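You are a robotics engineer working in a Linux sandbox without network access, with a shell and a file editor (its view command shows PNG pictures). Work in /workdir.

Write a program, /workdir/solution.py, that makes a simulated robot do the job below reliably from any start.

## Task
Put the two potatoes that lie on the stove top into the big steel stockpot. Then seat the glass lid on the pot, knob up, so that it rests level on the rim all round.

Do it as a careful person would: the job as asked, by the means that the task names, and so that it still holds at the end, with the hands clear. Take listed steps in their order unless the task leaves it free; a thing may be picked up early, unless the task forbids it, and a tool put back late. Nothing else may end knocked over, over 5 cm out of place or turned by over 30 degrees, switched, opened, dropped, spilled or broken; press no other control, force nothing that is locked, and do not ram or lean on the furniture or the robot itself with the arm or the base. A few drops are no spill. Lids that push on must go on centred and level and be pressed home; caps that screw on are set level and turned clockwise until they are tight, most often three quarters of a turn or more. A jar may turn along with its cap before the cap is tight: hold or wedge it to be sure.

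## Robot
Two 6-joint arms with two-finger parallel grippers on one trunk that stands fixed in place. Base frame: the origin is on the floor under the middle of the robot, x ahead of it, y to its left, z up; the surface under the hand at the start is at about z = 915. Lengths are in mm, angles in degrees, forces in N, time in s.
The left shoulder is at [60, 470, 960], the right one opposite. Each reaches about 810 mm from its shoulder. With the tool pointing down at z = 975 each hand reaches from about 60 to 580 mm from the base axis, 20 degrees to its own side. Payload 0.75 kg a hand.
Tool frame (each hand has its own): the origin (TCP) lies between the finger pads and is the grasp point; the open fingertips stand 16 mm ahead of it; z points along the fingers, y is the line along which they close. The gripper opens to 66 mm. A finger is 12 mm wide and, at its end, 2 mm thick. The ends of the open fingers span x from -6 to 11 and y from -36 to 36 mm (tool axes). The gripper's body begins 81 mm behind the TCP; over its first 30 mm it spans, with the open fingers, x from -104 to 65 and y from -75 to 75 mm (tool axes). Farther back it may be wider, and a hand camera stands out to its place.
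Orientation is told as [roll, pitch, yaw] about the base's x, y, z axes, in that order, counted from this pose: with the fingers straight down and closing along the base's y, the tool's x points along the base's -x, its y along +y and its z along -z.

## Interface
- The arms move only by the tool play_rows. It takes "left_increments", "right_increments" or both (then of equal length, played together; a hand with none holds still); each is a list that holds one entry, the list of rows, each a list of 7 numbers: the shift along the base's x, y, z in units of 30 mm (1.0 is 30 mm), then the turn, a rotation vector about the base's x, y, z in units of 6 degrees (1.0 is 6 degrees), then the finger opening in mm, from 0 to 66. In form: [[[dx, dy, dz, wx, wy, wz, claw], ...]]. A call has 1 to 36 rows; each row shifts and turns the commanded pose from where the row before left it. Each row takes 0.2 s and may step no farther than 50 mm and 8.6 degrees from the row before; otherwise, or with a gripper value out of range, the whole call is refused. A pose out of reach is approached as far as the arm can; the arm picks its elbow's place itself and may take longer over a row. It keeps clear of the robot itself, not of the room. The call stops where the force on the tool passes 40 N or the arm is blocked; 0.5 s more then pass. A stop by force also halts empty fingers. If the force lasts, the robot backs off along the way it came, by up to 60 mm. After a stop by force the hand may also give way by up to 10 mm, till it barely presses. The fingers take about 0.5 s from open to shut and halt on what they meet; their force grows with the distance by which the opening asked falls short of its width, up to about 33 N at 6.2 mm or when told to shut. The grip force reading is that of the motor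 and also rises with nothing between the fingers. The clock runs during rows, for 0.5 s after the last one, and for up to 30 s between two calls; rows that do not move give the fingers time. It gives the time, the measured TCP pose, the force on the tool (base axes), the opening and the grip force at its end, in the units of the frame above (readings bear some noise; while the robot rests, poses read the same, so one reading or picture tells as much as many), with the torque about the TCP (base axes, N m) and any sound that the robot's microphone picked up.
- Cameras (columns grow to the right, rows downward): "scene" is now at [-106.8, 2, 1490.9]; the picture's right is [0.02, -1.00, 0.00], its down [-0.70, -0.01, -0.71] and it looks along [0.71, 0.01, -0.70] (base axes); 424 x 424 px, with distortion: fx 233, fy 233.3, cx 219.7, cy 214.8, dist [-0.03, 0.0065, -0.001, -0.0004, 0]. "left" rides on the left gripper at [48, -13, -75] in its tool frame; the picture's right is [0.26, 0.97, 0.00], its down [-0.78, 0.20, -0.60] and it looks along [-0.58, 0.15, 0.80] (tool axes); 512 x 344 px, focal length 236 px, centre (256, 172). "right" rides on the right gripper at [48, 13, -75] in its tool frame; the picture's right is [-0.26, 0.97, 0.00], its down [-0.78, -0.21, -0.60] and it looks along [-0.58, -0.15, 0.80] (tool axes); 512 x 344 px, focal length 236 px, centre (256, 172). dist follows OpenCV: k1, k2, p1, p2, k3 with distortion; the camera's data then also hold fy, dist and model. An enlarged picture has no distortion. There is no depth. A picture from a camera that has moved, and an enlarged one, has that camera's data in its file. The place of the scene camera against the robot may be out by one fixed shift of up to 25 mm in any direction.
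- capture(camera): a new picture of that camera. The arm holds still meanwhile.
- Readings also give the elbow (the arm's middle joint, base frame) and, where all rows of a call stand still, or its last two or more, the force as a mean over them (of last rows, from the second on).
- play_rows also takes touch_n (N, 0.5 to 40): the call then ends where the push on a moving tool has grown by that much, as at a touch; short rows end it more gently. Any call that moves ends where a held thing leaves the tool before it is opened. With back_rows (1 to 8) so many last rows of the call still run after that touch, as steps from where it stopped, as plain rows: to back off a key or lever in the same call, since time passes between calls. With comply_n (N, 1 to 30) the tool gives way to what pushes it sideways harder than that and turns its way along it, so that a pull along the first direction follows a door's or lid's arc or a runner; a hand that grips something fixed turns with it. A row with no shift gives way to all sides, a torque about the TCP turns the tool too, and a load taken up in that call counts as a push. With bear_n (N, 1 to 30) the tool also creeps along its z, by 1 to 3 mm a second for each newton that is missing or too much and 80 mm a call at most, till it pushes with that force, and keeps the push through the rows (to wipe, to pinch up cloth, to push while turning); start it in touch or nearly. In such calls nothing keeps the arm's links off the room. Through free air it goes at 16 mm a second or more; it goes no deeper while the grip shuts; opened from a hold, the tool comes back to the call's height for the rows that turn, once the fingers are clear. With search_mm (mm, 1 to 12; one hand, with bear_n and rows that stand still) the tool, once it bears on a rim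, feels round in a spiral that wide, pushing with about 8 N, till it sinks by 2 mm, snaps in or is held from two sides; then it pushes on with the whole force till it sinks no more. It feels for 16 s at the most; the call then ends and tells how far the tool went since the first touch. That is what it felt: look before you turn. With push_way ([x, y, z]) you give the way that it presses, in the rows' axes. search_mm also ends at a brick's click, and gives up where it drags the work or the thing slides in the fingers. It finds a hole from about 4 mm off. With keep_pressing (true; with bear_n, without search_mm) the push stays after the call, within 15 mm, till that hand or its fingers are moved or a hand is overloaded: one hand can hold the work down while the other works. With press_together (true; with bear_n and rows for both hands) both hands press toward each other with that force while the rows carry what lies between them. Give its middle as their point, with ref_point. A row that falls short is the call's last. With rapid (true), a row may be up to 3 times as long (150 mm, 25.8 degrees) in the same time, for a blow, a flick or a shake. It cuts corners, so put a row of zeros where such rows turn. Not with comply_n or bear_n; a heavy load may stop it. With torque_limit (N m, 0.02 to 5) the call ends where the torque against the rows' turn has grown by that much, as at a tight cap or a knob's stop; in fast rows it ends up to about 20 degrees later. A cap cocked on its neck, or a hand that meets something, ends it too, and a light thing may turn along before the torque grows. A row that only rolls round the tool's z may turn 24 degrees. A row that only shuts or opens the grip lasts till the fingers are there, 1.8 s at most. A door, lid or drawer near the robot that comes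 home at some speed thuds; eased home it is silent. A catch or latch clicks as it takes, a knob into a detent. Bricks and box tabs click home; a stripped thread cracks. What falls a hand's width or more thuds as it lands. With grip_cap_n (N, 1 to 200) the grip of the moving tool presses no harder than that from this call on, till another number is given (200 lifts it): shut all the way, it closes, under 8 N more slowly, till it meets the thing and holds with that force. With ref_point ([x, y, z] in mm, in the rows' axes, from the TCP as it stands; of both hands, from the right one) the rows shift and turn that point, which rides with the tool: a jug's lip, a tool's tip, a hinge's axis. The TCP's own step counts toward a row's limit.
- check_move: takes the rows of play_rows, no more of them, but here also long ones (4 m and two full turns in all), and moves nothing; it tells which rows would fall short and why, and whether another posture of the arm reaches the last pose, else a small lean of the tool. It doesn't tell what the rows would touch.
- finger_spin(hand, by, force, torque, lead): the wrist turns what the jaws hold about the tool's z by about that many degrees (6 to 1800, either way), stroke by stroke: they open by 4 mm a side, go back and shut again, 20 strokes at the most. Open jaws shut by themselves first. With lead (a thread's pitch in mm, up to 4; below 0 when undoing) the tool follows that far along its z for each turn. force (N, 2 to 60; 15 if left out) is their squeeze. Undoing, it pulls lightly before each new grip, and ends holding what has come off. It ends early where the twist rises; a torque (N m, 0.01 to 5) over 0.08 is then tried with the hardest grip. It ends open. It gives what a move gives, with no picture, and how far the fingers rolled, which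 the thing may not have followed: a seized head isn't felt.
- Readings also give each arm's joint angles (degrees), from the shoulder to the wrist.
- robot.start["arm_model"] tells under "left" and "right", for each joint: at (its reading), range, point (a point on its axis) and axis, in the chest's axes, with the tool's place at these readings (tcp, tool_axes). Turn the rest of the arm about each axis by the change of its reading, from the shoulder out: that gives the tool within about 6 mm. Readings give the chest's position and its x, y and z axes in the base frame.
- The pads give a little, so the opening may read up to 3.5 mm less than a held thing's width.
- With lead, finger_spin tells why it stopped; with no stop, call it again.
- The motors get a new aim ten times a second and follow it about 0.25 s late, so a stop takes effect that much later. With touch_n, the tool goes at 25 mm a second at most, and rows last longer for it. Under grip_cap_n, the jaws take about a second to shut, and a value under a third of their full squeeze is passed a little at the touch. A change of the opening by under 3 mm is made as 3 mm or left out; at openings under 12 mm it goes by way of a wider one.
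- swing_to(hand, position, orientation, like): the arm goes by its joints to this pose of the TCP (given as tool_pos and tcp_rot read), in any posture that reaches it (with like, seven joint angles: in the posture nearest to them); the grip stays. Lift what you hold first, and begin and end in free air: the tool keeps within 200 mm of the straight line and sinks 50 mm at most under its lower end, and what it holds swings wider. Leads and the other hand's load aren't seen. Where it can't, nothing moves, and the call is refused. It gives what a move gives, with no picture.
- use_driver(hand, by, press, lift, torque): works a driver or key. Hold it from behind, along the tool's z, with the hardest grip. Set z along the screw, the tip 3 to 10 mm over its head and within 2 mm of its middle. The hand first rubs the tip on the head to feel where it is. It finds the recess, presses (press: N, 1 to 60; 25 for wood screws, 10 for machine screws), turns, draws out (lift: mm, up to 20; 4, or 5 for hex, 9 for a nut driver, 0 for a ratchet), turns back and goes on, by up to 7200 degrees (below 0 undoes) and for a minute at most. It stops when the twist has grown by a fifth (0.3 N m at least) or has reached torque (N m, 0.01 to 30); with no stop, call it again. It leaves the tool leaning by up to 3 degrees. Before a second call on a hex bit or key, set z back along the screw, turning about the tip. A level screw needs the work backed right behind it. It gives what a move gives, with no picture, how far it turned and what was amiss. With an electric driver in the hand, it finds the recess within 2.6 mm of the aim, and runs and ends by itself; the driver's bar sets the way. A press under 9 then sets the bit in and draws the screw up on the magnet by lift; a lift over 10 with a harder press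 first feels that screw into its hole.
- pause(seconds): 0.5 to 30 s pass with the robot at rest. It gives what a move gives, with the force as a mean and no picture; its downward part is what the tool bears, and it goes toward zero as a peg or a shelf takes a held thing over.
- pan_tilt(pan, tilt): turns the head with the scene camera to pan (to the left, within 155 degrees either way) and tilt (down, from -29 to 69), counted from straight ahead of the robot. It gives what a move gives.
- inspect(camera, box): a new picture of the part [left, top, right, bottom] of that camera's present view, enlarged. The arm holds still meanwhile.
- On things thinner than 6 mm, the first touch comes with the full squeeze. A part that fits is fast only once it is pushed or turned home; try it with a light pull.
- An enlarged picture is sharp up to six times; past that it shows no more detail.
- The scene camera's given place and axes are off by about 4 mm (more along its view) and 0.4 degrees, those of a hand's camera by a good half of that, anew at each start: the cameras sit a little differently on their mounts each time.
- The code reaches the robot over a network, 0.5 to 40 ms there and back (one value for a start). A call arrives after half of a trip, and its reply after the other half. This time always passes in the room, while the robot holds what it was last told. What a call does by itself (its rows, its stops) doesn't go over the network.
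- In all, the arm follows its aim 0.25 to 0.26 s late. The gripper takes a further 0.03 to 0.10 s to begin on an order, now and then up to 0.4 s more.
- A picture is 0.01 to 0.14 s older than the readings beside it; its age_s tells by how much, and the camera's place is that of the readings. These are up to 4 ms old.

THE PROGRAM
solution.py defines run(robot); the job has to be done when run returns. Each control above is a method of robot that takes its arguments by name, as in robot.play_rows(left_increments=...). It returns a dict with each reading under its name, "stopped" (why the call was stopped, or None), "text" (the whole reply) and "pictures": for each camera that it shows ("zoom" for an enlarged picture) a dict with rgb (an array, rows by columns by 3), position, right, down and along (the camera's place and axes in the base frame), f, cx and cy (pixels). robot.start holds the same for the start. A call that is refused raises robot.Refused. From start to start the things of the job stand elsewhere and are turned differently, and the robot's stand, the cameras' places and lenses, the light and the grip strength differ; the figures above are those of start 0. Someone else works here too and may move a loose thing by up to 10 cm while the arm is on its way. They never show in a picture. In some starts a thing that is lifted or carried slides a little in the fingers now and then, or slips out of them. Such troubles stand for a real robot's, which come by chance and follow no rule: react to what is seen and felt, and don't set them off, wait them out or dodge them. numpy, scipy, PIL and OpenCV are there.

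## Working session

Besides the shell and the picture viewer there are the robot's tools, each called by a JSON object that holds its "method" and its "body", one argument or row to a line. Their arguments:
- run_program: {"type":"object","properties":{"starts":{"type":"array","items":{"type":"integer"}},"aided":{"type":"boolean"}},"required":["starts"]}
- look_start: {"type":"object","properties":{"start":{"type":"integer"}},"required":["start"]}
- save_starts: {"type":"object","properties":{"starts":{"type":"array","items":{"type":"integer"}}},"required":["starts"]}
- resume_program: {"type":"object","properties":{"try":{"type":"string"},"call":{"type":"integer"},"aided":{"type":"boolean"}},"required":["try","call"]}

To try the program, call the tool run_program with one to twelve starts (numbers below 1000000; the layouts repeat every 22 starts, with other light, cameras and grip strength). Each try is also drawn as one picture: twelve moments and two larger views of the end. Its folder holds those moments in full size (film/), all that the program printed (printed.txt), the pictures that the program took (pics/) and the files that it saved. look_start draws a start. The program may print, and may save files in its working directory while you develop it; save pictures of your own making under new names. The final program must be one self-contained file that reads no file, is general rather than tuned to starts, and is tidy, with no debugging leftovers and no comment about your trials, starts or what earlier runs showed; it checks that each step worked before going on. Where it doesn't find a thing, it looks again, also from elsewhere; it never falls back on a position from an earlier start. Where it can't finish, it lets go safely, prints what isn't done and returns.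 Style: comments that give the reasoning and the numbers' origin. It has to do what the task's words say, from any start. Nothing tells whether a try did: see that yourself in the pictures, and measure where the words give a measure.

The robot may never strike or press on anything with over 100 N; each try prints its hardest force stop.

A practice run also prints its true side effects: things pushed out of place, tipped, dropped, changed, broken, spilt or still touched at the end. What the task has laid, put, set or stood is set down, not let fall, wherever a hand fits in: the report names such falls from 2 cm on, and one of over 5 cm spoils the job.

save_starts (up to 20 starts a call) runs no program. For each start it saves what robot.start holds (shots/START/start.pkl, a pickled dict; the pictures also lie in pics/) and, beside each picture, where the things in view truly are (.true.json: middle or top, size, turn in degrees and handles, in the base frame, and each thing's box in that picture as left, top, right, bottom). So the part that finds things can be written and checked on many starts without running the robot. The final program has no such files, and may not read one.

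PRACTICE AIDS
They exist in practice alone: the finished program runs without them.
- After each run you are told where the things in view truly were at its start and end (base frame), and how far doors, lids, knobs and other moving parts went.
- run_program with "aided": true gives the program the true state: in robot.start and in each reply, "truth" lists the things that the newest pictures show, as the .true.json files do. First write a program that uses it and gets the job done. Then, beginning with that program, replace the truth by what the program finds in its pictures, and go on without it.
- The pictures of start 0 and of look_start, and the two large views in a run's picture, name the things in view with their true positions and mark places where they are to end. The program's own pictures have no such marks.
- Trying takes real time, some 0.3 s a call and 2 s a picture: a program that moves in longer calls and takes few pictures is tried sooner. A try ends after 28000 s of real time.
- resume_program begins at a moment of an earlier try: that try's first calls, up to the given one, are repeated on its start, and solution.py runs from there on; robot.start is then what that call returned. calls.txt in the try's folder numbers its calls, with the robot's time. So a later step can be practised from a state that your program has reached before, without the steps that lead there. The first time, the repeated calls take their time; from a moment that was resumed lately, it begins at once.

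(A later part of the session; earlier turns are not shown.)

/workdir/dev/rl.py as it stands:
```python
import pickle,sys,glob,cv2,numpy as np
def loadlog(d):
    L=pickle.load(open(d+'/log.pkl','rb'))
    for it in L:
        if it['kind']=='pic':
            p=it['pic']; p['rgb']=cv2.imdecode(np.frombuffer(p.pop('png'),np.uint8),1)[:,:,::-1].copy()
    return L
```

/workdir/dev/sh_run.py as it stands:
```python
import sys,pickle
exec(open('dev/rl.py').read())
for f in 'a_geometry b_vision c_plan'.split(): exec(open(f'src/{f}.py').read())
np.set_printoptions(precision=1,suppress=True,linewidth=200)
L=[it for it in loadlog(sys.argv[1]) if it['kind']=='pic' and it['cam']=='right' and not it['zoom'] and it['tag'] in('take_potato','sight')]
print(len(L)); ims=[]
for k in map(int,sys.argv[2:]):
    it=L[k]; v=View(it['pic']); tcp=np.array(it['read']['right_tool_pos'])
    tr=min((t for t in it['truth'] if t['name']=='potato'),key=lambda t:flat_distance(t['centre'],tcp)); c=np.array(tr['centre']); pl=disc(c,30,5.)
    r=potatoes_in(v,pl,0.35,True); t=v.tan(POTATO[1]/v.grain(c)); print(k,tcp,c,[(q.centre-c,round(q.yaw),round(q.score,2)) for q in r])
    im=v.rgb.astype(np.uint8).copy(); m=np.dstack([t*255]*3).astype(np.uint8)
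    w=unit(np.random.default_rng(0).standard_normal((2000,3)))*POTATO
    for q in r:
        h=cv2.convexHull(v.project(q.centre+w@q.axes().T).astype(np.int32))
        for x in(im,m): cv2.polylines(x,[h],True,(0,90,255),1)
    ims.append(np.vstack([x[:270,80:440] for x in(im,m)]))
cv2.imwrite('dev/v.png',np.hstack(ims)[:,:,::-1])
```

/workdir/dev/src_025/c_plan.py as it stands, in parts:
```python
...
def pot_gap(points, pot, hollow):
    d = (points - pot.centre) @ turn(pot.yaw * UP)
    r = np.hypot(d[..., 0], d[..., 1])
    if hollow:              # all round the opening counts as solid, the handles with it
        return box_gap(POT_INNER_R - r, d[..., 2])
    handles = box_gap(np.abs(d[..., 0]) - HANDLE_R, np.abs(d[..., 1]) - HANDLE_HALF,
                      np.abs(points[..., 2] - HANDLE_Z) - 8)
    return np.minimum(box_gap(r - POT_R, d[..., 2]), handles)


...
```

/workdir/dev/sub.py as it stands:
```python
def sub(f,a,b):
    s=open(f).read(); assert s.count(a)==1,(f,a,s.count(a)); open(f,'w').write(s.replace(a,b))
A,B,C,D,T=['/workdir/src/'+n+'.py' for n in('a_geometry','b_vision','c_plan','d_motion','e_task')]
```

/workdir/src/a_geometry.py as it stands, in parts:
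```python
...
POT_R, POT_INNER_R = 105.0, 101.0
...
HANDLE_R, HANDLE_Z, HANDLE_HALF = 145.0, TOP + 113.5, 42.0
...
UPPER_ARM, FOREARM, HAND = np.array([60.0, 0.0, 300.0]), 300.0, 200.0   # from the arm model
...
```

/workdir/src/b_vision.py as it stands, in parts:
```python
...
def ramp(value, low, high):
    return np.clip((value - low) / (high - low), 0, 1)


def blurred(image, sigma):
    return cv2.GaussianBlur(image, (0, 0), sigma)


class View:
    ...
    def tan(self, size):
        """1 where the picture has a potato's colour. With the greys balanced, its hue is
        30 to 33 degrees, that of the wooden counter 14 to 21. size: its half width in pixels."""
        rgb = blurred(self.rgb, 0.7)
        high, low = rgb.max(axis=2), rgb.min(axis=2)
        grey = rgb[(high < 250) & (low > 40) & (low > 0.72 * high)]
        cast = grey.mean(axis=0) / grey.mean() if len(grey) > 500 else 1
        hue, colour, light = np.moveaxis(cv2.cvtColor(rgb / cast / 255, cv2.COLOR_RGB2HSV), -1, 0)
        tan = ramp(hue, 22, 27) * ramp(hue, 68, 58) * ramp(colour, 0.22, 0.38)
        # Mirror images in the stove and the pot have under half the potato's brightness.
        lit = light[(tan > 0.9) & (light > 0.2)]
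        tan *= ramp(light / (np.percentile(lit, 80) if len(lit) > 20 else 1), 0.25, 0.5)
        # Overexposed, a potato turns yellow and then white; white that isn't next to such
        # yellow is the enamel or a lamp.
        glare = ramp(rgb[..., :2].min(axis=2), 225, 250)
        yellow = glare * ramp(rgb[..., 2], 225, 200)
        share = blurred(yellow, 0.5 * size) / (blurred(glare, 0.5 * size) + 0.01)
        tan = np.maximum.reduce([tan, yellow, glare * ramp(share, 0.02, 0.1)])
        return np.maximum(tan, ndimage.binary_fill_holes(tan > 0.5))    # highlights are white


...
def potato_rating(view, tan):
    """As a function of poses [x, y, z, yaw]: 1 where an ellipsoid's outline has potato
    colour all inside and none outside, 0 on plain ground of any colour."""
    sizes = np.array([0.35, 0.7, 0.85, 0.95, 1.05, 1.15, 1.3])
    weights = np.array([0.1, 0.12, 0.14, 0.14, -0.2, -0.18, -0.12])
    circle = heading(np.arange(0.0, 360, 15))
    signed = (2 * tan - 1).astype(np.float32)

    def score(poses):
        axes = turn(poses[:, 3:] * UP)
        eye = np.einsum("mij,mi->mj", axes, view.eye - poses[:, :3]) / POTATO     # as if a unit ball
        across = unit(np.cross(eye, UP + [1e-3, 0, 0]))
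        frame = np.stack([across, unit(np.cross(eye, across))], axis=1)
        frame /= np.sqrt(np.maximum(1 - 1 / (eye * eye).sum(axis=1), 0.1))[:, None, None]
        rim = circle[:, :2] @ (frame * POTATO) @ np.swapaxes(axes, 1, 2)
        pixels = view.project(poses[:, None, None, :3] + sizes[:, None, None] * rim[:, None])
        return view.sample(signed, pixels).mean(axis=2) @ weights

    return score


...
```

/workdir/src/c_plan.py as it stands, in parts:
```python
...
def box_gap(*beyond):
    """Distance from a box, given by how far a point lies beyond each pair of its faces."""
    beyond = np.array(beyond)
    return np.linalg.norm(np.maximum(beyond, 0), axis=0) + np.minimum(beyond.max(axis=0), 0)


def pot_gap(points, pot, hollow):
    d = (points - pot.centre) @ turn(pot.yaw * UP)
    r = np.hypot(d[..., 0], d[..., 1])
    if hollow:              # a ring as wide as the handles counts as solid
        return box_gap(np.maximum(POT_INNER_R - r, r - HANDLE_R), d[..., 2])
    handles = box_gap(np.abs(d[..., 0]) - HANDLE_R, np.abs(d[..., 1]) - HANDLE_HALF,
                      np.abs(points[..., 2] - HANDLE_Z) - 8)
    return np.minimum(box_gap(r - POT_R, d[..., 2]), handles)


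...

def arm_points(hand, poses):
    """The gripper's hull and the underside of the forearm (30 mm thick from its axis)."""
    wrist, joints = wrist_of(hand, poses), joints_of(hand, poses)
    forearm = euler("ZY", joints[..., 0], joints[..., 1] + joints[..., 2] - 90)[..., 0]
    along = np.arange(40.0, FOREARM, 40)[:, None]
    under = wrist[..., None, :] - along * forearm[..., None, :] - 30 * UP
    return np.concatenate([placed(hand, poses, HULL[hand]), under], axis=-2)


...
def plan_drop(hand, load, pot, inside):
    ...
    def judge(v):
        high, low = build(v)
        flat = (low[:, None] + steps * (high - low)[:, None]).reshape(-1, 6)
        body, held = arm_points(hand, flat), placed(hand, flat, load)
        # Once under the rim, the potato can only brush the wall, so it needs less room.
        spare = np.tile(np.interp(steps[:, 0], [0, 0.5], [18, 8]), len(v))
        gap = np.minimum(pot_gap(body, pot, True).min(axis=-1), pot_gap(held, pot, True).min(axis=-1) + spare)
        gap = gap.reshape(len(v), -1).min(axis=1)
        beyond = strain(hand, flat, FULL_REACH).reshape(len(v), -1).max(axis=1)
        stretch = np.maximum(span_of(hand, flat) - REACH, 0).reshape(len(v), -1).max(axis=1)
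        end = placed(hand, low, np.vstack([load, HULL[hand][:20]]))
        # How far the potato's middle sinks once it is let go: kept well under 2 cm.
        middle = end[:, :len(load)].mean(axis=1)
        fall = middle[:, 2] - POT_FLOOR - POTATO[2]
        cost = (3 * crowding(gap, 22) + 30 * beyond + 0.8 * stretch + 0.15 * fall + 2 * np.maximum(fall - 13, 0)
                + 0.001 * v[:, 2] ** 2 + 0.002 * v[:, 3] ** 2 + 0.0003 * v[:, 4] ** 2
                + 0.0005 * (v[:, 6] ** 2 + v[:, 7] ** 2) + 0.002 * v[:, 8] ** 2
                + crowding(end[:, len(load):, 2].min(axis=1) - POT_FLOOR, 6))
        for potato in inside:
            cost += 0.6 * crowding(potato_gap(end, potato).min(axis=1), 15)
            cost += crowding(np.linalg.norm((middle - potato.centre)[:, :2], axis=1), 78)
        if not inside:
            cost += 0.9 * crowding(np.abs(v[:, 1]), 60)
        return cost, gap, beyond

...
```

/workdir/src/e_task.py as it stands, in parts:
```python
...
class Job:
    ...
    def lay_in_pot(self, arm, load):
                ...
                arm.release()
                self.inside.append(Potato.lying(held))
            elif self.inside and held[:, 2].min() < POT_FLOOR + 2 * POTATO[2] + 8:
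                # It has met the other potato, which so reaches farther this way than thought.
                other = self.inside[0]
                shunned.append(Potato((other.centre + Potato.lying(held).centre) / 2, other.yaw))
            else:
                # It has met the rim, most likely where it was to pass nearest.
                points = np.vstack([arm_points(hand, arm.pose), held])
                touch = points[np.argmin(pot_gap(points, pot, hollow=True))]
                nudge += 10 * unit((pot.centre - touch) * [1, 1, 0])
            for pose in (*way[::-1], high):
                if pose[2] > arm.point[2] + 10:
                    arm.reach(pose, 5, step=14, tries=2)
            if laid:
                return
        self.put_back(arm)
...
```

View /workdir/dev/v.png

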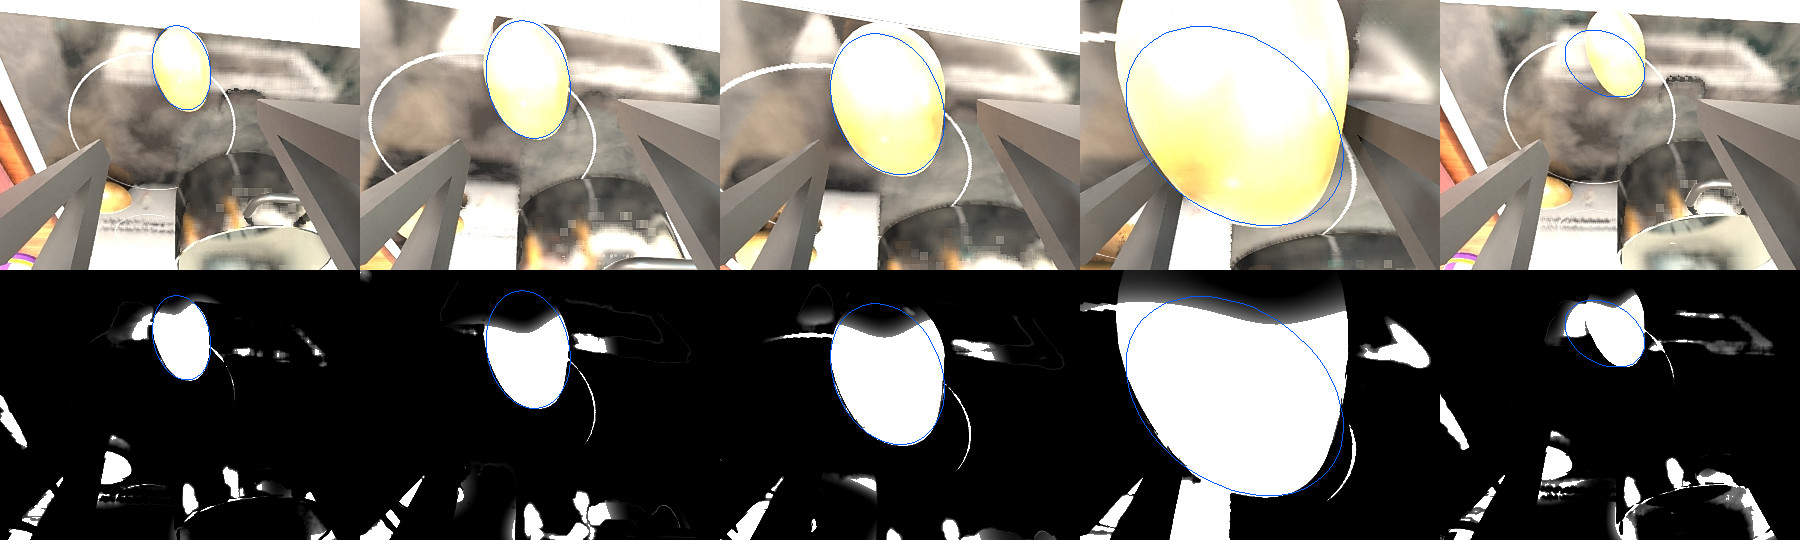

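```bash
cd /workdir && python - <<'E'
exec(open('dev/sub.py').read())
sub(B,'''        # Overexposed, a potato turns yellow and then white; white that isn't next to such
        # yellow is the enamel or a lamp.
        glare = ramp(rgb[..., :2].min(axis=2), 225, 250)
        yellow = glare * ramp(rgb[..., 2], 225, 200)
        share = blurred(yellow, 0.5 * size) / (blurred(glare, 0.5 * size) + 0.01)
        tan = np.maximum.reduce([tan, yellow, glare * ramp(share, 0.02, 0.1)])
        return np.maximum(tan, ndimage.binary_fill_holes(tan > 0.5))    # highlights are white
''','''        # Overexposed, a potato turns yellow and then white. White that isn't next to such
        # yellow may as well be the enamel or a lamp, so it counts half.
        bright = rgb[..., :2].min(axis=2)
        glare = ramp(bright, 235, 250)
        yellow = glare * ramp(bright - rgb[..., 2], 30, 50)
        share = blurred(yellow, 0.6 * size) / (blurred(glare, 0.6 * size) + 0.01)
        tan = np.maximum.reduce([tan, yellow, glare * ramp(share, 0.02, 0.1)])
        filled = ndimage.binary_fill_holes(tan > 0.5)      # highlights
        return np.maximum.reduce([tan, filled, glare / 2]).astype(np.float32)
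''')
sub(B,"    signed = (2 * tan - 1).astype(np.float32)\n","    signed = 2 * tan - 1\n")
sub(C,'''    if hollow:              # a ring as wide as the handles counts as solid
        return box_gap(np.maximum(POT_INNER_R - r, r - HANDLE_R), d[..., 2])''','''    if hollow:              # all round the opening counts as solid, the handles with it
        return box_gap(POT_INNER_R - r, d[..., 2])''')
sub(C,"    along = np.arange(40.0, FOREARM, 40)[:, None]","    along = np.arange(40.0, length, 40)[:, None]")
sub(C,'''def arm_points(hand, poses):
    """The gripper's hull and the underside of the forearm (30 mm thick from its axis)."""''','''def arm_points(hand, poses, length=FOREARM):
    """The gripper's hull and the underside of so much of the forearm (30 mm from its axis)."""''')
sub(C,"body, held = arm_points(hand, flat), placed","body, held = arm_points(hand, flat, 2 * POT_R), placed")
sub(T,"np.vstack([arm_points(hand, arm.pose), held])","np.vstack([arm_points(hand, arm.pose, 2 * POT_R), held])")
E
python dev/ev_pot.py 2 1 2 3; python dev/sh_run.py runs/041_start5017 0 1 2 6 7;
```

```text
1.0 wide  n 175 missed 0 phantom 0 xy [0.  0.  0.5] z [0. 0. 0.] yaw [0. 0.] score [0.52 0.6  0.78] []
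1.0 head  n 45 missed 0 phantom 0 xy [0. 0. 0.] z [0. 0. 0.] yaw [0. 0.] score [0.84 0.86 0.93] []
1.0 far   n 27 missed 0 phantom 0 xy [0.  0.4 0.9] z [0.  0.9 1.9] yaw [0. 0.] score [0.69 0.77 0.89] []
1.0 mid   n 79 missed 0 phantom 0 xy [0.  0.4 7.7] z [ 0.   0.4 11.2] yaw [0.  1.5] score [0.72 0.84 0.93] [42]
1.0 near  n 43 missed 0 phantom 0 xy [0.  0.3 4.3] z [0.  0.1 2.8] yaw [0.  1.5] score [0.77 0.84 0.93] []
1.0 inpot n 44 missed 0 phantom 0 xy [0. 0. 1.] z [0. 0. 0.] yaw [0. 0.] score [0.51 0.61 0.73] []
2.0 wide  n 175 missed 5 phantom 53 xy [1.1 3.2 4.9] z [0. 0. 0.] yaw [3.  7.5] score [0.5  0.58 0.71] [0, 8, 16, 18, 36]
2.0 head  n 45 missed 0 phantom 0 xy [1.  3.  5.5] z [0. 0. 0.] yaw [1.5 6. ] score [0.68 0.74 0.93] []
2.0 far   n 27 missed 0 phantom 0 xy [1.1 2.5 2.9] z [2.5 4.9 6. ] yaw [1.5 3.6] score [0.6  0.67 0.86] []
2.0 mid   n 79 missed 0 phantom 0 xy [ 0.8  2.  11.9] z [ 1.3  3.3 17.7] yaw [1.5 3. ] score [0.6  0.74 0.9 ] [42, 380, 476]
2.0 near  n 43 missed 0 phantom 0 xy [0.6 2.3 9.3] z [0.7 2.6 8. ] yaw [1.5 5.7] score [0.59 0.72 0.89] [62, 222]
2.0 inpot n 44 missed 2 phantom 0 xy [ 0.7  2.2 12.5] z [0. 0. 0.] yaw [1.5 5.8] score [0.54 0.59 0.64] [486, 636]
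3.0 wide  n 175 missed 38 phantom 18 xy [ 3.2  6.9 15. ] z [0. 0. 0.] yaw [ 9.  18.6] score [0.5  0.52 0.62] [28, 36, 46, 54, 64]
3.0 head  n 45 missed 2 phantom 0 xy [1.4 2.2 4.3] z [0. 0. 0.] yaw [3.  4.5] score [0.66 0.71 0.88] [328, 594]
3.0 far   n 27 missed 3 phantom 0 xy [ 2.5  7.5 21.9] z [ 3.7  6.9 10.1] yaw [3.  7.5] score [0.51 0.57 0.75] [218, 396, 434, 456, 474]
3.0 mid   n 79 missed 3 phantom 0 xy [ 1.4  2.6 10.6] z [1.4 4.1 8.2] yaw [1.5 4.5] score [0.55 0.63 0.8 ] [42, 154, 646, 656]
3.0 near  n 43 missed 0 phantom 0 xy [1.2 2.9 9.8] z [ 1.1  4.6 11.8] yaw [ 3. 12.] score [0.57 0.61 0.8 ] [44, 222, 350, 648]
3.0 inpot n 44 missed 18 phantom 0 xy [ 1.8  4.  10.6] z [0. 0. 0.] yaw [3.  7.5] score [0.46 0.48 0.53] [120, 128, 204, 214, 382]
19
0 [ 334.4 -162.  1108.8] [ 377. -157.  939.] [(array([-1.4, 13.7, -5.9]), 21, 0.74)]
1 [ 351.8 -152.1 1025. ] [ 377. -157.  939.] [(array([-1.1,  9.8, -2.1]), 20, 0.74)]
2 [ 365.4 -152.2  979.9] [ 377. -157.  939.] [(array([-2.1,  7.4,  0.8]), 20, 0.79)]
6 [ 396.1 -146.2  934.7] [ 377. -157.  939.] [(array([2.8, 5.6, 0.5]), 30, 0.71)]
7 [ 348.  -155.2 1111.2] [ 377. -157.  939.] [(array([-1. , 13.4, -6.5]), 21, 0.68)]
```

View /workdir/dev/v.png

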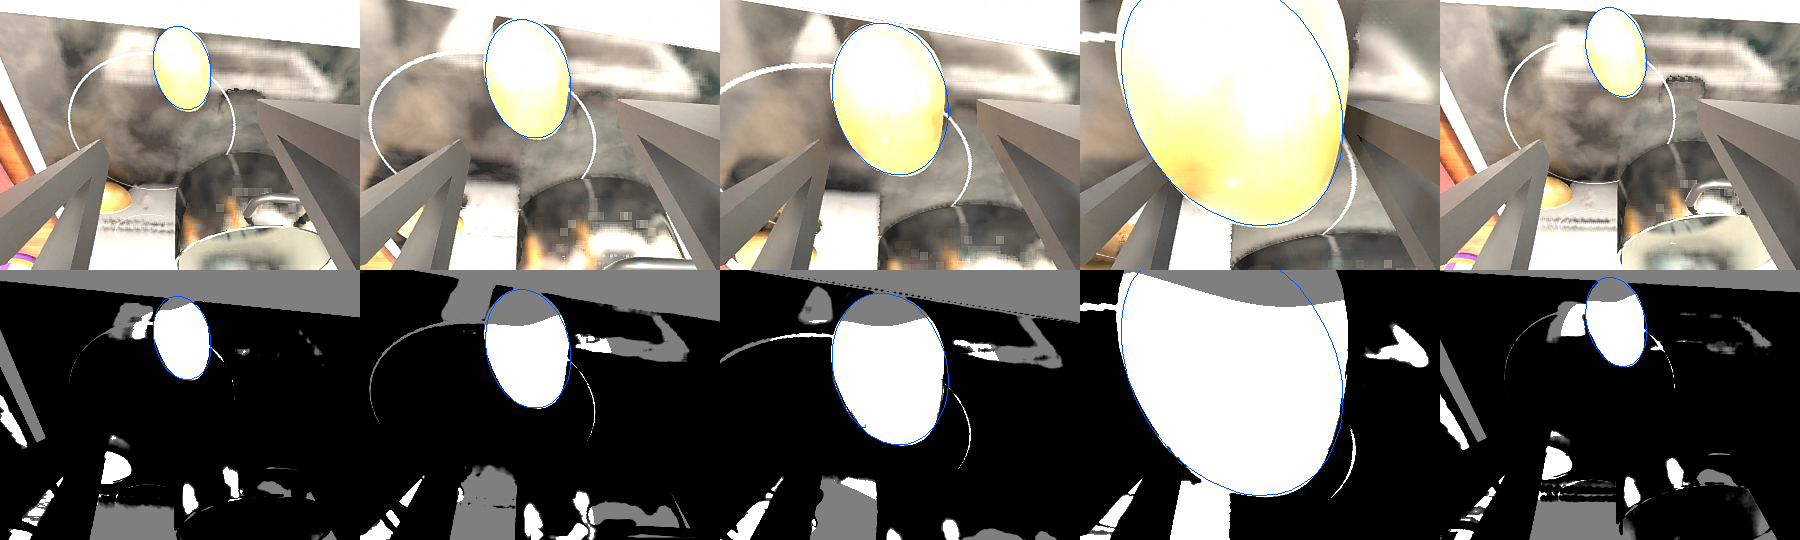

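```bash
cd /workdir; wc -l src/*; cat src/a_geometry.py src/b_vision.py
```

```text
  170 src/a_geometry.py
  357 src/b_vision.py
  219 src/c_plan.py
  190 src/d_motion.py
  466 src/e_task.py
 1402 total
"""Put two potatoes into the stockpot and seat the glass lid on it.

The head camera finds the things and later judges the lid against the pot, since
both then lie in one picture and the camera's own error cancels. The hand cameras
guide each grasp, since they see the thing against the fingers and the arm's
error cancels. Lengths are in mm, angles in degrees, places in the base frame.
"""
from contextlib import suppress
from dataclasses import dataclass
from itertools import product

import cv2
import numpy as np
from scipy import ndimage
from scipy.spatial.transform import Rotation

# ---------------------------------------------------------------- the things
# Their measured sizes. Where they stand and how they are turned comes from the pictures.
TOP = 915.0                 # stove top
POT_R, POT_INNER_R = 105.0, 101.0
RIM = TOP + 125.0
POT_FLOOR = TOP + 4.0
HANDLE_R, HANDLE_Z, HANDLE_HALF = 145.0, TOP + 113.5, 42.0
LID_R = 109.0               # flat underneath: nothing centres it but the hand
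KNOB_UP = 43.0              # middle of the knob's disc over the lid's underside
KNOB_R = 20.0
POTATO = np.array([42.0, 28.3, 25.5])       # half length, width and height
POTATO_Z = TOP + 24.0

# ----------------------------------------------------------------- the robot
UP = np.array([0.0, 0.0, 1.0])
SHOULDER = {"left": np.array([60.0, 470.0, 960.0]), "right": np.array([60.0, -470.0, 960.0])}
UPPER_ARM, FOREARM, HAND = np.array([60.0, 0.0, 300.0]), 300.0, 200.0   # from the arm model
UPPER_LENGTH = np.linalg.norm(UPPER_ARM)
# The wrist stays some 20 mm short of the straight arm's 606: from about 575 on, the
# joints' friction alone may read as the 40 N at which the robot stops.
EASY_REACH, REACH, FULL_REACH = 550.0, 586.0, 589.0
TOOL_DOWN = np.diag([-1.0, 1.0, -1.0])
HAND_TO_TOOL = np.array([[0.0, 0.0, 1.0], [0.0, 1.0, 0.0], [-1.0, 0.0, 0.0]])
OPEN, SHUT = 66.0, 0.0


def unit(v):
    return v / np.linalg.norm(v, axis=-1, keepdims=True)


def heading(degrees):
    a = np.radians(degrees)
    return np.stack([np.cos(a), np.sin(a), np.zeros_like(a)], axis=-1)


def turn(rotvec):
    return Rotation.from_rotvec(rotvec, degrees=True).as_matrix()


def flat_distance(a, b):
    return float(np.hypot(a[0] - b[0], a[1] - b[1]))


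# A pose is [x, y, z, out, side, roll]: the TCP, then the tool's lean from straight
# down (outward and sideways) and its roll, all counted from the upright plane through
# shoulder and TCP. Blending such poses never winds the wrist the long way round.
def azimuth(hand, point):
    d = np.asarray(point)[..., :2] - SHOULDER[hand][:2]
    return np.degrees(np.arctan2(d[..., 1], d[..., 0]))


def tool_axes(hand, pose):
    """The tool's axes as columns, for one pose or many."""
    pose = np.asarray(pose, float)
    lean = np.stack([pose[..., 4], -pose[..., 3], 0 * pose[..., 3]], axis=-1)
    return (turn(azimuth(hand, pose)[..., None] * UP) @ turn(lean)
            @ turn(pose[..., 5:6] * UP) @ TOOL_DOWN)


def pose_of(hand, point, axes):
    own = turn(-azimuth(hand, point)[..., None] * UP) @ axes @ TOOL_DOWN
    pivot = np.cross(UP, own[..., 2])
    sine = np.linalg.norm(pivot, axis=-1, keepdims=True)
    lean = pivot * np.degrees(np.arctan2(sine, own[..., 2:, 2])) / np.maximum(sine, 1e-9)
    rest = turn(-lean) @ own
    roll = np.degrees(np.arctan2(rest[..., 1:2, 0], rest[..., :1, 0]))
    return np.concatenate([point, -lean[..., 1:2], lean[..., :1], roll], axis=-1)


def shifted(hand, pose, shift):
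    """The pose moved without turning the tool."""
    return pose_of(hand, pose[:3] + shift, tool_axes(hand, pose))


def wrist_of(hand, poses):
    return np.asarray(poses)[..., :3] - HAND * tool_axes(hand, poses)[..., 2]


def span_of(hand, poses):
    return np.linalg.norm(wrist_of(hand, poses) - SHOULDER[hand], axis=-1)


def euler(order, *angles):
    return Rotation.from_euler(order, np.stack(angles, axis=-1), degrees=True).as_matrix()


def joints_of(hand, poses):
    """Waist, shoulder, elbow, forearm roll, wrist bend and tool spin for the poses,
    elbow up, with the signs of the right arm's readings."""
    wrist, span = wrist_of(hand, poses), span_of(hand, poses)
    rise = np.arcsin((wrist[..., 2] - SHOULDER[hand][2]) / span)

    def corner(side, opposite):
        return np.arccos(np.clip((side ** 2 + span ** 2 - opposite ** 2) / (2 * side * span), -1, 1))

    waist = azimuth(hand, wrist)
    shoulder = np.degrees(np.arctan2(UPPER_ARM[2], UPPER_ARM[0]) - rise - corner(UPPER_LENGTH, FOREARM))
    dip = np.degrees(corner(FOREARM, UPPER_LENGTH) - rise)
    rest = np.swapaxes(euler("ZY", waist, dip), -1, -2) @ tool_axes(hand, poses) @ HAND_TO_TOOL.T
    # Of the wrist's two solutions, the one with the forearm rolled by under 90 degrees.
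    sign = np.where(rest[..., 2, 0] > 0, -1.0, 1.0)
    roll = np.arctan2(sign * rest[..., 1, 0], -sign * rest[..., 2, 0])
    bend = sign * np.arccos(np.clip(rest[..., 0, 0], -1, 1))
    spin = np.arctan2(sign * rest[..., 0, 1], sign * rest[..., 0, 2])
    return np.stack([waist, shoulder, 90 + dip - shoulder, *np.degrees([roll, bend, spin])], axis=-1)


def tool_at(hand, joints):
    """The TCP and the tool's axes at these joint angles."""
    waist, shoulder, elbow, roll, bend, spin = np.moveaxis(joints, -1, 0)
    forearm = euler("ZY", waist, shoulder + elbow - 90)
    axes = forearm @ euler("XYX", roll, bend, spin) @ HAND_TO_TOOL
    point = SHOULDER[hand] + euler("ZY", waist, shoulder) @ UPPER_ARM + FOREARM * forearm[..., 0]
    return point + HAND * axes[..., 2], axes


def strain(hand, poses, reach=REACH):
    """0 for poses that the arm takes at ease, else how far (mm or degrees) they are
    beyond that. A nearly straight wrist is avoided, as the forearm would spin there."""
    joints = joints_of(hand, poses)
    bend, spin = joints[..., 4], joints[..., 5]
    return np.maximum.reduce([span_of(hand, poses) - reach, 7 - bend, bend - 120,
                              np.abs(spin) - 155, 0 * bend])


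def hull_points(hand):
    """Points on the open gripper's outside in tool axes, taken from its outline in
    pictures and from the spans given for it."""
    points = []

    def slab(xs, ys, zs):
        points.extend((x, y, z) for x in xs for y in ys for z in zs)

    for z, low, high, y in ((16, -6, 11, 36), (0, -11, 15, 42), (-20, -19, 21, 51),
                            (-33, -24, 25, 57), (-47, -29, 29, 62), (-62, -25, 25, 62)):
        slab((low, high), (-y, y), (z,))                            # fingers
    slab((-22, 22), (-75, -38, 0, 38, 75), (-79, -91, -102))        # rail
    side = 1 if hand == "right" else -1
    slab((55,), (4 * side, 29 * side), (-73, -97))                  # hand camera
    slab((65,), (4 * side, 29 * side), (-85,))
    for x, z in ((-103, -96), (-114, -120), (-65, -112), (-76, -141)):
        slab((x,), (-22, 22), (z,))                                 # bracket opposite
    for z, r in ((-120, 30), (-145, 42), (-175, 36), (-200, 36), (-230, 30)):
        points.extend(r * heading(np.arange(0.0, 360, 45)) + z * UP)    # wrist
    return np.array(points, float)


HULL = {hand: hull_points(hand) for hand in SHOULDER}


def placed(hand, poses, points):
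    """Points given in tool axes, for each of the poses, in the base frame."""
    poses = np.asarray(poses, float)
    return poses[..., None, :3] + points @ np.swapaxes(tool_axes(hand, poses), -1, -2)


# -------------------------------------------------------------------- vision
# Steel and glass mirror the black stove, so pot, lid and knob are told by their
# outlines: an outline is (points, tangents) round the thing's own origin. A fit's score
# is the mean edge support along it: 0.5 to 0.9 on the thing, under 0.3 on clutter.
def ramp(value, low, high):
    return np.clip((value - low) / (high - low), 0, 1)


def blurred(image, sigma):
    return cv2.GaussianBlur(image, (0, 0), sigma)


class View:
    """An undistorted picture with its camera. shift corrects the camera's place."""

    def __init__(self, picture, shift=0.0):
        self.rgb = picture["rgb"].astype(np.float32)
        self.eye = np.array(picture["position"]) + shift
        self.axes = np.column_stack([picture[name] for name in ("right", "down", "along")])
        self.f = picture["f"]
        self.middle = np.array([picture["cx"], picture["cy"]]) - 0.5
        self.edge_fields = {}

    def project(self, points):
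        d = (points - self.eye) @ self.axes
        return self.middle + self.f * d[..., :2] / np.maximum(d[..., 2:], 1)

    def shows(self, points):
        pixels = self.project(points)
        return ((pixels >= 0) & (pixels < self.rgb.shape[1::-1])).all(axis=-1)

    def grain(self, point):
        """Millimetres a pixel at that point."""
        return float((point - self.eye) @ self.axes[:, 2]) / self.f

    def on_level(self, pixels, z):
        rays = (pixels - self.middle) / self.f @ self.axes[:, :2].T + self.axes[:, 2]
        return self.eye + rays * (z - self.eye[2]) / np.minimum(rays[..., 2:], -1e-3)

    @staticmethod
    def sample(image, pixels):
        rows = pixels.astype(np.float32).reshape(-1, *pixels.shape[-2:])
        values = [cv2.remap(image, rows[first:first + 30000], None, cv2.INTER_LINEAR)
                  for first in range(0, len(rows), 30000)]
        return np.concatenate(values).reshape(pixels.shape[:-1] + image.shape[2:])

    def edges(self, blur):
        """The gradient's direction as a doubled angle, so that light-to-dark and
        dark-to-light agree, scaled so that faint and glaring edges count alike."""
        if not self.edge_fields:
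            smooth = blurred(np.sqrt(self.rgb + 8), 0.7)
            gx, gy = cv2.Sobel(smooth, -1, 1, 0), cv2.Sobel(smooth, -1, 0, 1)
            xx, yy, xy = (gx * gx).sum(axis=2), (gy * gy).sum(axis=2), (gx * gy).sum(axis=2)
            energy = xx + yy
            scale = 0.5 * (energy + blurred(energy, 2.0)) + 2 * np.percentile(energy, 30) + 0.15
            self.edge_fields[0] = np.dstack([xx - yy, 2 * xy]) / scale[..., None]
        if blur not in self.edge_fields:
            self.edge_fields[blur] = blurred(self.edge_fields[0], blur)
        return self.edge_fields[blur]

    def support(self, points, tangents, blur):
        """Per point, about 1 on an edge along its tangent, 0 on plain ground, below 0
        on an edge across it."""
        pixels = self.project(points)
        u, v = np.moveaxis(self.project(points + tangents) - pixels, -1, 0)
        field = self.sample(self.edges(blur), pixels)
        return (field[..., 0] * (v * v - u * u) - field[..., 1] * 2 * u * v) / (u * u + v * v + 1e-9)

    def tan(self, size):
        """1 where the picture has a potato's colour. With the greys balanced, its hue is
        30 to 33 degrees, that of the wooden counter 14 to 21. size: its half width in pixels."""
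        rgb = blurred(self.rgb, 0.7)
        high, low = rgb.max(axis=2), rgb.min(axis=2)
        grey = rgb[(high < 250) & (low > 40) & (low > 0.72 * high)]
        cast = grey.mean(axis=0) / grey.mean() if len(grey) > 500 else 1
        hue, colour, light = np.moveaxis(cv2.cvtColor(rgb / cast / 255, cv2.COLOR_RGB2HSV), -1, 0)
        tan = ramp(hue, 22, 27) * ramp(hue, 68, 58) * ramp(colour, 0.22, 0.38)
        # Mirror images in the stove and the pot have under half the potato's brightness.
        lit = light[(tan > 0.9) & (light > 0.2)]
        tan *= ramp(light / (np.percentile(lit, 80) if len(lit) > 20 else 1), 0.25, 0.5)
        # Overexposed, a potato turns yellow and then white. White that isn't next to such
        # yellow may as well be the enamel or a lamp, so it counts half.
        bright = rgb[..., :2].min(axis=2)
        glare = ramp(bright, 235, 250)
        yellow = glare * ramp(bright - rgb[..., 2], 30, 50)
        share = blurred(yellow, 0.6 * size) / (blurred(glare, 0.6 * size) + 0.01)
        tan = np.maximum.reduce([tan, yellow, glare * ramp(share, 0.02, 0.1)])
        filled = ndimage.binary_fill_holes(tan > 0.5)      # highlights
        return np.maximum.reduce([tan, filled, glare / 2]).astype(np.float32)


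def lattice(*axes):
    return np.stack(np.meshgrid(*axes, indexing="ij"), axis=-1).reshape(-1, len(axes))


def peaks(places, scores, apart, count):
    """Indices of the best-scoring places, no two closer than apart."""
    scores, found = scores.copy(), []
    while len(found) < count and np.isfinite(scores.max()):
        found.append(int(np.argmax(scores)))
        scores[np.linalg.norm(places - places[found[-1]], axis=-1) < apart] = -np.inf
    return found


def climb(score, start, steps, halvings):
    """Pattern search: go to the best neighbour; halve the steps when none is better.
    steps holds one row for each way in which the parameters may change."""
    moves = lattice(*[(0, -1, 1)] * len(steps)) @ np.array(steps, float)
    for _ in range(halvings):
        for _ in range(8):
            scores = score(start + moves)
            best = int(np.argmax(scores))
            start = start + moves[best]
            if best == 0:
                break
        moves = moves / 2
    return start, float(scores[best])


def ring(radius, z, count=90):
    ways = heading(np.arange(count) * 360.0 / count)
    return radius * ways + z * UP, np.cross(UP, ways)


def joined(*outlines):
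    return tuple(np.concatenate(parts) for parts in zip(*outlines))


def turned_solid(profile):
    return np.concatenate([ring(radius, z, 48)[0] for radius, z in profile])


def contour(solids, eye, spacing):
    """The joint outline, seen from eye, of convex solids given by points on them."""
    ahead = unit(-eye)
    across = unit(np.cross(ahead, UP + [1e-3, 0, 0]))
    basis = np.column_stack([across, np.cross(ahead, across)]) * np.linalg.norm(eye)

    def flat(points):
        return ((points - eye) @ basis / ((points - eye) @ ahead)[:, None]).astype(np.float32)

    loops = [solid[cv2.convexHull(flat(solid), returnPoints=False)[:, 0]] for solid in solids]
    outlines = []
    for loop in loops:
        closed = np.vstack([loop, loop[:1]])
        run = np.r_[0, np.cumsum(np.linalg.norm(np.diff(flat(closed), axis=0), axis=1))]
        marks = np.arange(0, run[-1], spacing)[:, None] + [0, -0.5, 0.5]
        points, behind, before = np.stack([np.interp(marks.T, run, c, period=run[-1]) for c in closed.T], -1)
        free = np.ones(len(points), bool)
        for other in loops:
            if other is not loop:
                free &= [cv2.pointPolygonTest(flat(other), p.tolist(), False) < 0 for p in flat(points)]
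        outlines.append((points[free], (before - behind)[free]))
    return joined(*outlines)


# Radii and heights at which the edges show in enlarged pictures.
KNOB = [turned_solid([(7.3, -10), (20.3, -4), (19.6, 4), (18.6, 6), (16.3, 7)]),
        turned_solid([(7.3, -26), (7.3, -10)])]
POT_RIM = joined(ring(104.6, -0.5, 60), ring(101.9, -0.5, 60))
POT_BODY = [turned_solid([(103.7, 0), (103.7, TOP - RIM)])]
LID_EDGE = ring(109.3, 4.8)


def knob_outline(eye, spacing=2.0):
    return contour(KNOB, eye, spacing)


def band_outline(eye):
    """The lid's steel band, round the middle of its underside. With all three edges that
    show of it, it isn't confused with the pot's rim just below."""
    points, tangents = ring(109.3, 0.0)
    facing = points @ unit(eye * [1, 1, 0]) > 40
    return joined(LID_EDGE, ring(105.2, 4.8, 60), (points[facing], tangents[facing]))


def lid_outline(eye):
    points, tangents = knob_outline(eye - KNOB_UP * UP, 4.0)
    return joined(band_outline(eye), (points + KNOB_UP * UP, tangents))


def body_outline(eye, yaw):
    """What a lid leaves in sight of the pot, round the middle of its rim: the sides, the
    foot, and both edges of the handles' 8 mm tube."""
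    r, half = 136.3, 34.5
    line = [(x, side * half, 1, 0) for x in np.linspace(108, r - 14, 4) for side in (-1, 1)]
    line += [(r, y, 0, 1) for y in np.arange(-21, 22, 6)]
    line = np.vstack([line, -np.array(line)])
    axes = turn(yaw * UP)[:, :2].T
    tube, ways = line[:, :2] @ axes + (HANDLE_Z - RIM) * UP, line[:, 2:] @ axes
    aside = 4 * unit(np.cross(ways, tube - eye))
    points, tangents = contour(POT_BODY, eye, 7.0)
    low = points[:, 2] < -25
    return joined((tube + aside, ways), (tube - aside, ways), (points[low], tangents[low]))


def snapped(view, outline, centre):
    """The outline as it truly shows in this light: each point moved across it onto the
    clearest edge within 6 mm, and left out where there is none."""
    points, tangents = outline
    offsets = np.arange(-6, 6.1, 0.5)[:, None]
    tries = points + offsets[..., None] * unit(np.cross(tangents, centre + points - view.eye))
    support = view.support(centre + tries, tangents, 0.8) - 0.03 * np.abs(offsets)
    clear = support.max(axis=0) > 0.4
    return tries[support.argmax(axis=0), np.arange(len(points))][clear], tangents[clear]


def rating(view, outline, blur):
    """Mean support of the outline as a function of its poses [x, y, z, tilt about x, y]."""
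    points, tangents = outline

    def score(poses):
        if poses.shape[1] == 3:
            return view.support(poses[:, None] + points, tangents, blur).mean(axis=1)
        tilts = np.swapaxes(turn(np.pad(poses[:, 3:], ((0, 0), (0, 1)))), 1, 2)
        return view.support(poses[:, None, :3] + points @ tilts, tangents @ tilts, blur).mean(axis=1)

    return score


def fit_level(view, outline, guess, within):
    """The place near guess, and at its height, where the outline fits best, and how well."""
    step = 3 * view.grain(guess)
    offsets = np.arange(-(within // step), within // step + 1) * step
    places = guess + lattice(offsets, offsets, [0.0])
    starts = places[peaks(places, rating(view, outline, 2.0)(places), 3 * step, 3)]
    return max((climb(rating(view, outline, 0.8), start, step / 2 * np.eye(3)[:2], 4) for start in starts),
               key=lambda fit: fit[1])


def sight_steps(view, point, size):
    """Steps across and along the line of sight that each move the outline of a thing of
    that radius by about a pixel."""
    ray = unit(point - view.eye)
    across = unit(np.cross(ray, view.axes[:, 1]))
    return view.grain(point) * np.array([across, np.cross(ray, across), (point - view.eye) / size])


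def sighted_places(view, outline, size, guess, within, deep):
    """Rough fits of an outline within so many mm across the line of sight and so deep
    along it. The distance comes from the thing's size."""
    steps = 3 * sight_steps(view, guess, size)
    counts = np.ceil(np.array([within, within, deep]) / np.linalg.norm(steps, axis=1))
    places = guess + lattice(*[np.arange(-count, count + 1) for count in counts]) @ steps
    return places[peaks(places, rating(view, outline, 2.0)(places), 6, 4)]


def pot_outline(eye, yaw):
    return joined(POT_RIM, body_outline(eye, yaw))


def fit_pot(view, guess):
    """The pot, with its rim at whatever height its size tells, and how well the rim fits."""
    fits = [climb(rating(view, POT_RIM, 0.8), start, 1.5 * sight_steps(view, start, POT_R), 4)
            for start in sighted_places(view, ring(103.3, -0.5, 45), POT_R, guess, 40, 40)]
    centre, score = max(fits, key=lambda fit: fit[1])
    yaws = np.arange(0.0, 180, 1.5)
    handles = [rating(view, body_outline(view.eye - centre, yaw), 1.2)(centre[None]) for yaw in yaws]
    yaw = yaws[np.argmax(handles)]
    centre, _ = climb(rating(view, pot_outline(view.eye - centre, yaw), 0.8), centre,
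                      sight_steps(view, centre, POT_R), 3)
    return Pot(centre, yaw), score


def fit_lid(view, guess, within):
    """The middle of the underside of a lid that lies level at the height of guess, or
    None. The knob must show too: the burner rings and the rim are as large as the lid."""
    lid, _ = fit_level(view, lid_outline(view.eye - guess), guess, within)
    top = lid + KNOB_UP * UP
    _, knob = fit_level(view, knob_outline(view.eye - top), top, 3)
    _, edge = fit_level(view, LID_EDGE, lid, 3)
    return lid if edge > 0.5 and knob > 0.25 and edge + knob > 1.15 else None


def fit_knob(view, guess, within):
    """The middle of the knob's disc in a hand picture, and how well it fits. The tilt is
    left free, since the hand truly leans some degrees otherwise than it reads."""
    fits = []
    for start in sighted_places(view, knob_outline(view.eye - guess, 3.0), KNOB_R, guess, within, 0.7 * within):
        pose = np.r_[start, 0, 0]
        for blur in (1.5, 0.8):
            steps = np.zeros((5, 5))
            steps[:3, :3], steps[3:, 3:] = sight_steps(view, pose[:3], KNOB_R), 2 * np.eye(2)
            fit = rating(view, knob_outline(turn([-pose[3], -pose[4], 0]) @ (view.eye - pose[:3])), blur)
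            pose, score = climb(lambda p: fit(p) - 0.0005 * (p[:, 3:] ** 2).sum(axis=1), pose, blur * steps, 2)
        fits.append((pose[:3], score))
    return max(fits, key=lambda fit: fit[1])


def stove_places(z, step):
    """Places all over the stove, wherever the robot's stand may be against it."""
    return lattice(np.arange(250.0, 800, step), np.arange(-520.0, 480, step), [z])


def likely_places(view, outline, z, count):
    """Where on the stove, at that height, the outline fits best."""
    places = stove_places(z, 6.0)
    places = places[view.shows(places)]
    points, tangents = outline
    score = rating(view, (points[::2], tangents[::2]), 1.0)
    scores = np.concatenate([score(part) for part in np.array_split(places, 8)])
    fits = [climb(rating(view, outline, 0.8), start, 3 * np.eye(3)[:2], 2)
            for start in places[peaks(places, scores, 30, 2 * count)]]
    return [place for place, _ in sorted(fits, key=lambda fit: -fit[1])[:count]]


def potato_rating(view, tan):
    """As a function of poses [x, y, z, yaw]: 1 where an ellipsoid's outline has potato
    colour all inside and none outside, 0 on plain ground of any colour."""
    sizes = np.array([0.35, 0.7, 0.85, 0.95, 1.05, 1.15, 1.3])
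    weights = np.array([0.1, 0.12, 0.14, 0.14, -0.2, -0.18, -0.12])
    circle = heading(np.arange(0.0, 360, 15))
    signed = 2 * tan - 1

    def score(poses):
        axes = turn(poses[:, 3:] * UP)
        eye = np.einsum("mij,mi->mj", axes, view.eye - poses[:, :3]) / POTATO     # as if a unit ball
        across = unit(np.cross(eye, UP + [1e-3, 0, 0]))
        frame = np.stack([across, unit(np.cross(eye, across))], axis=1)
        frame /= np.sqrt(np.maximum(1 - 1 / (eye * eye).sum(axis=1), 0.1))[:, None, None]
        rim = circle[:, :2] @ (frame * POTATO) @ np.swapaxes(axes, 1, 2)
        pixels = view.project(poses[:, None, None, :3] + sizes[:, None, None] * rim[:, None])
        return view.sample(signed, pixels).mean(axis=2) @ weights

    return score


def potatoes_in(view, places, least, close=False):
    """The potatoes seen at or next to these places that score at least so much, best
    first. From close by, their size tells their height too."""
    tan = view.tan(POTATO[1] / np.clip(view.grain(places.mean(axis=0)), 0.3, None))
    score = potato_rating(view, blurred(tan, 0.8))
    places = places[view.sample(blurred(tan, 1.5), view.project(places)[None])[0] > 0.6]
    if not len(places):
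        return []
    yaws = np.arange(0.0, 180, 45)
    scores = np.array([score(np.c_[places, np.full(len(places), yaw)]) for yaw in yaws])
    fits = []
    for i in peaks(places, scores.max(axis=0), 35, 6):
        steps = [[4, 0, 0, 0], [0, 4, 0, 0], [0, 0, 0, 12]]
        if close:
            steps.append([*(4 * unit(places[i] - view.eye)), 0])
        fits.append(climb(lambda poses: score(poses) - 0.0002 * (poses[:, 2] - places[i, 2]) ** 2,
                          np.r_[places[i], yaws[scores[:, i].argmax()]], steps, 4))
    found = []
    for pose, value in sorted(fits, key=lambda fit: -fit[1]):
        if value > least and all(flat_distance(pose, other.centre) > 42 for other in found):
            found.append(Potato(pose[:3], pose[3], value))
    return found


def disc(centre, radius, step):
    offsets = np.arange(-radius, radius + 1, step)
    places = lattice(offsets, offsets, [0.0])
    return centre + places[np.linalg.norm(places, axis=1) <= radius]
```

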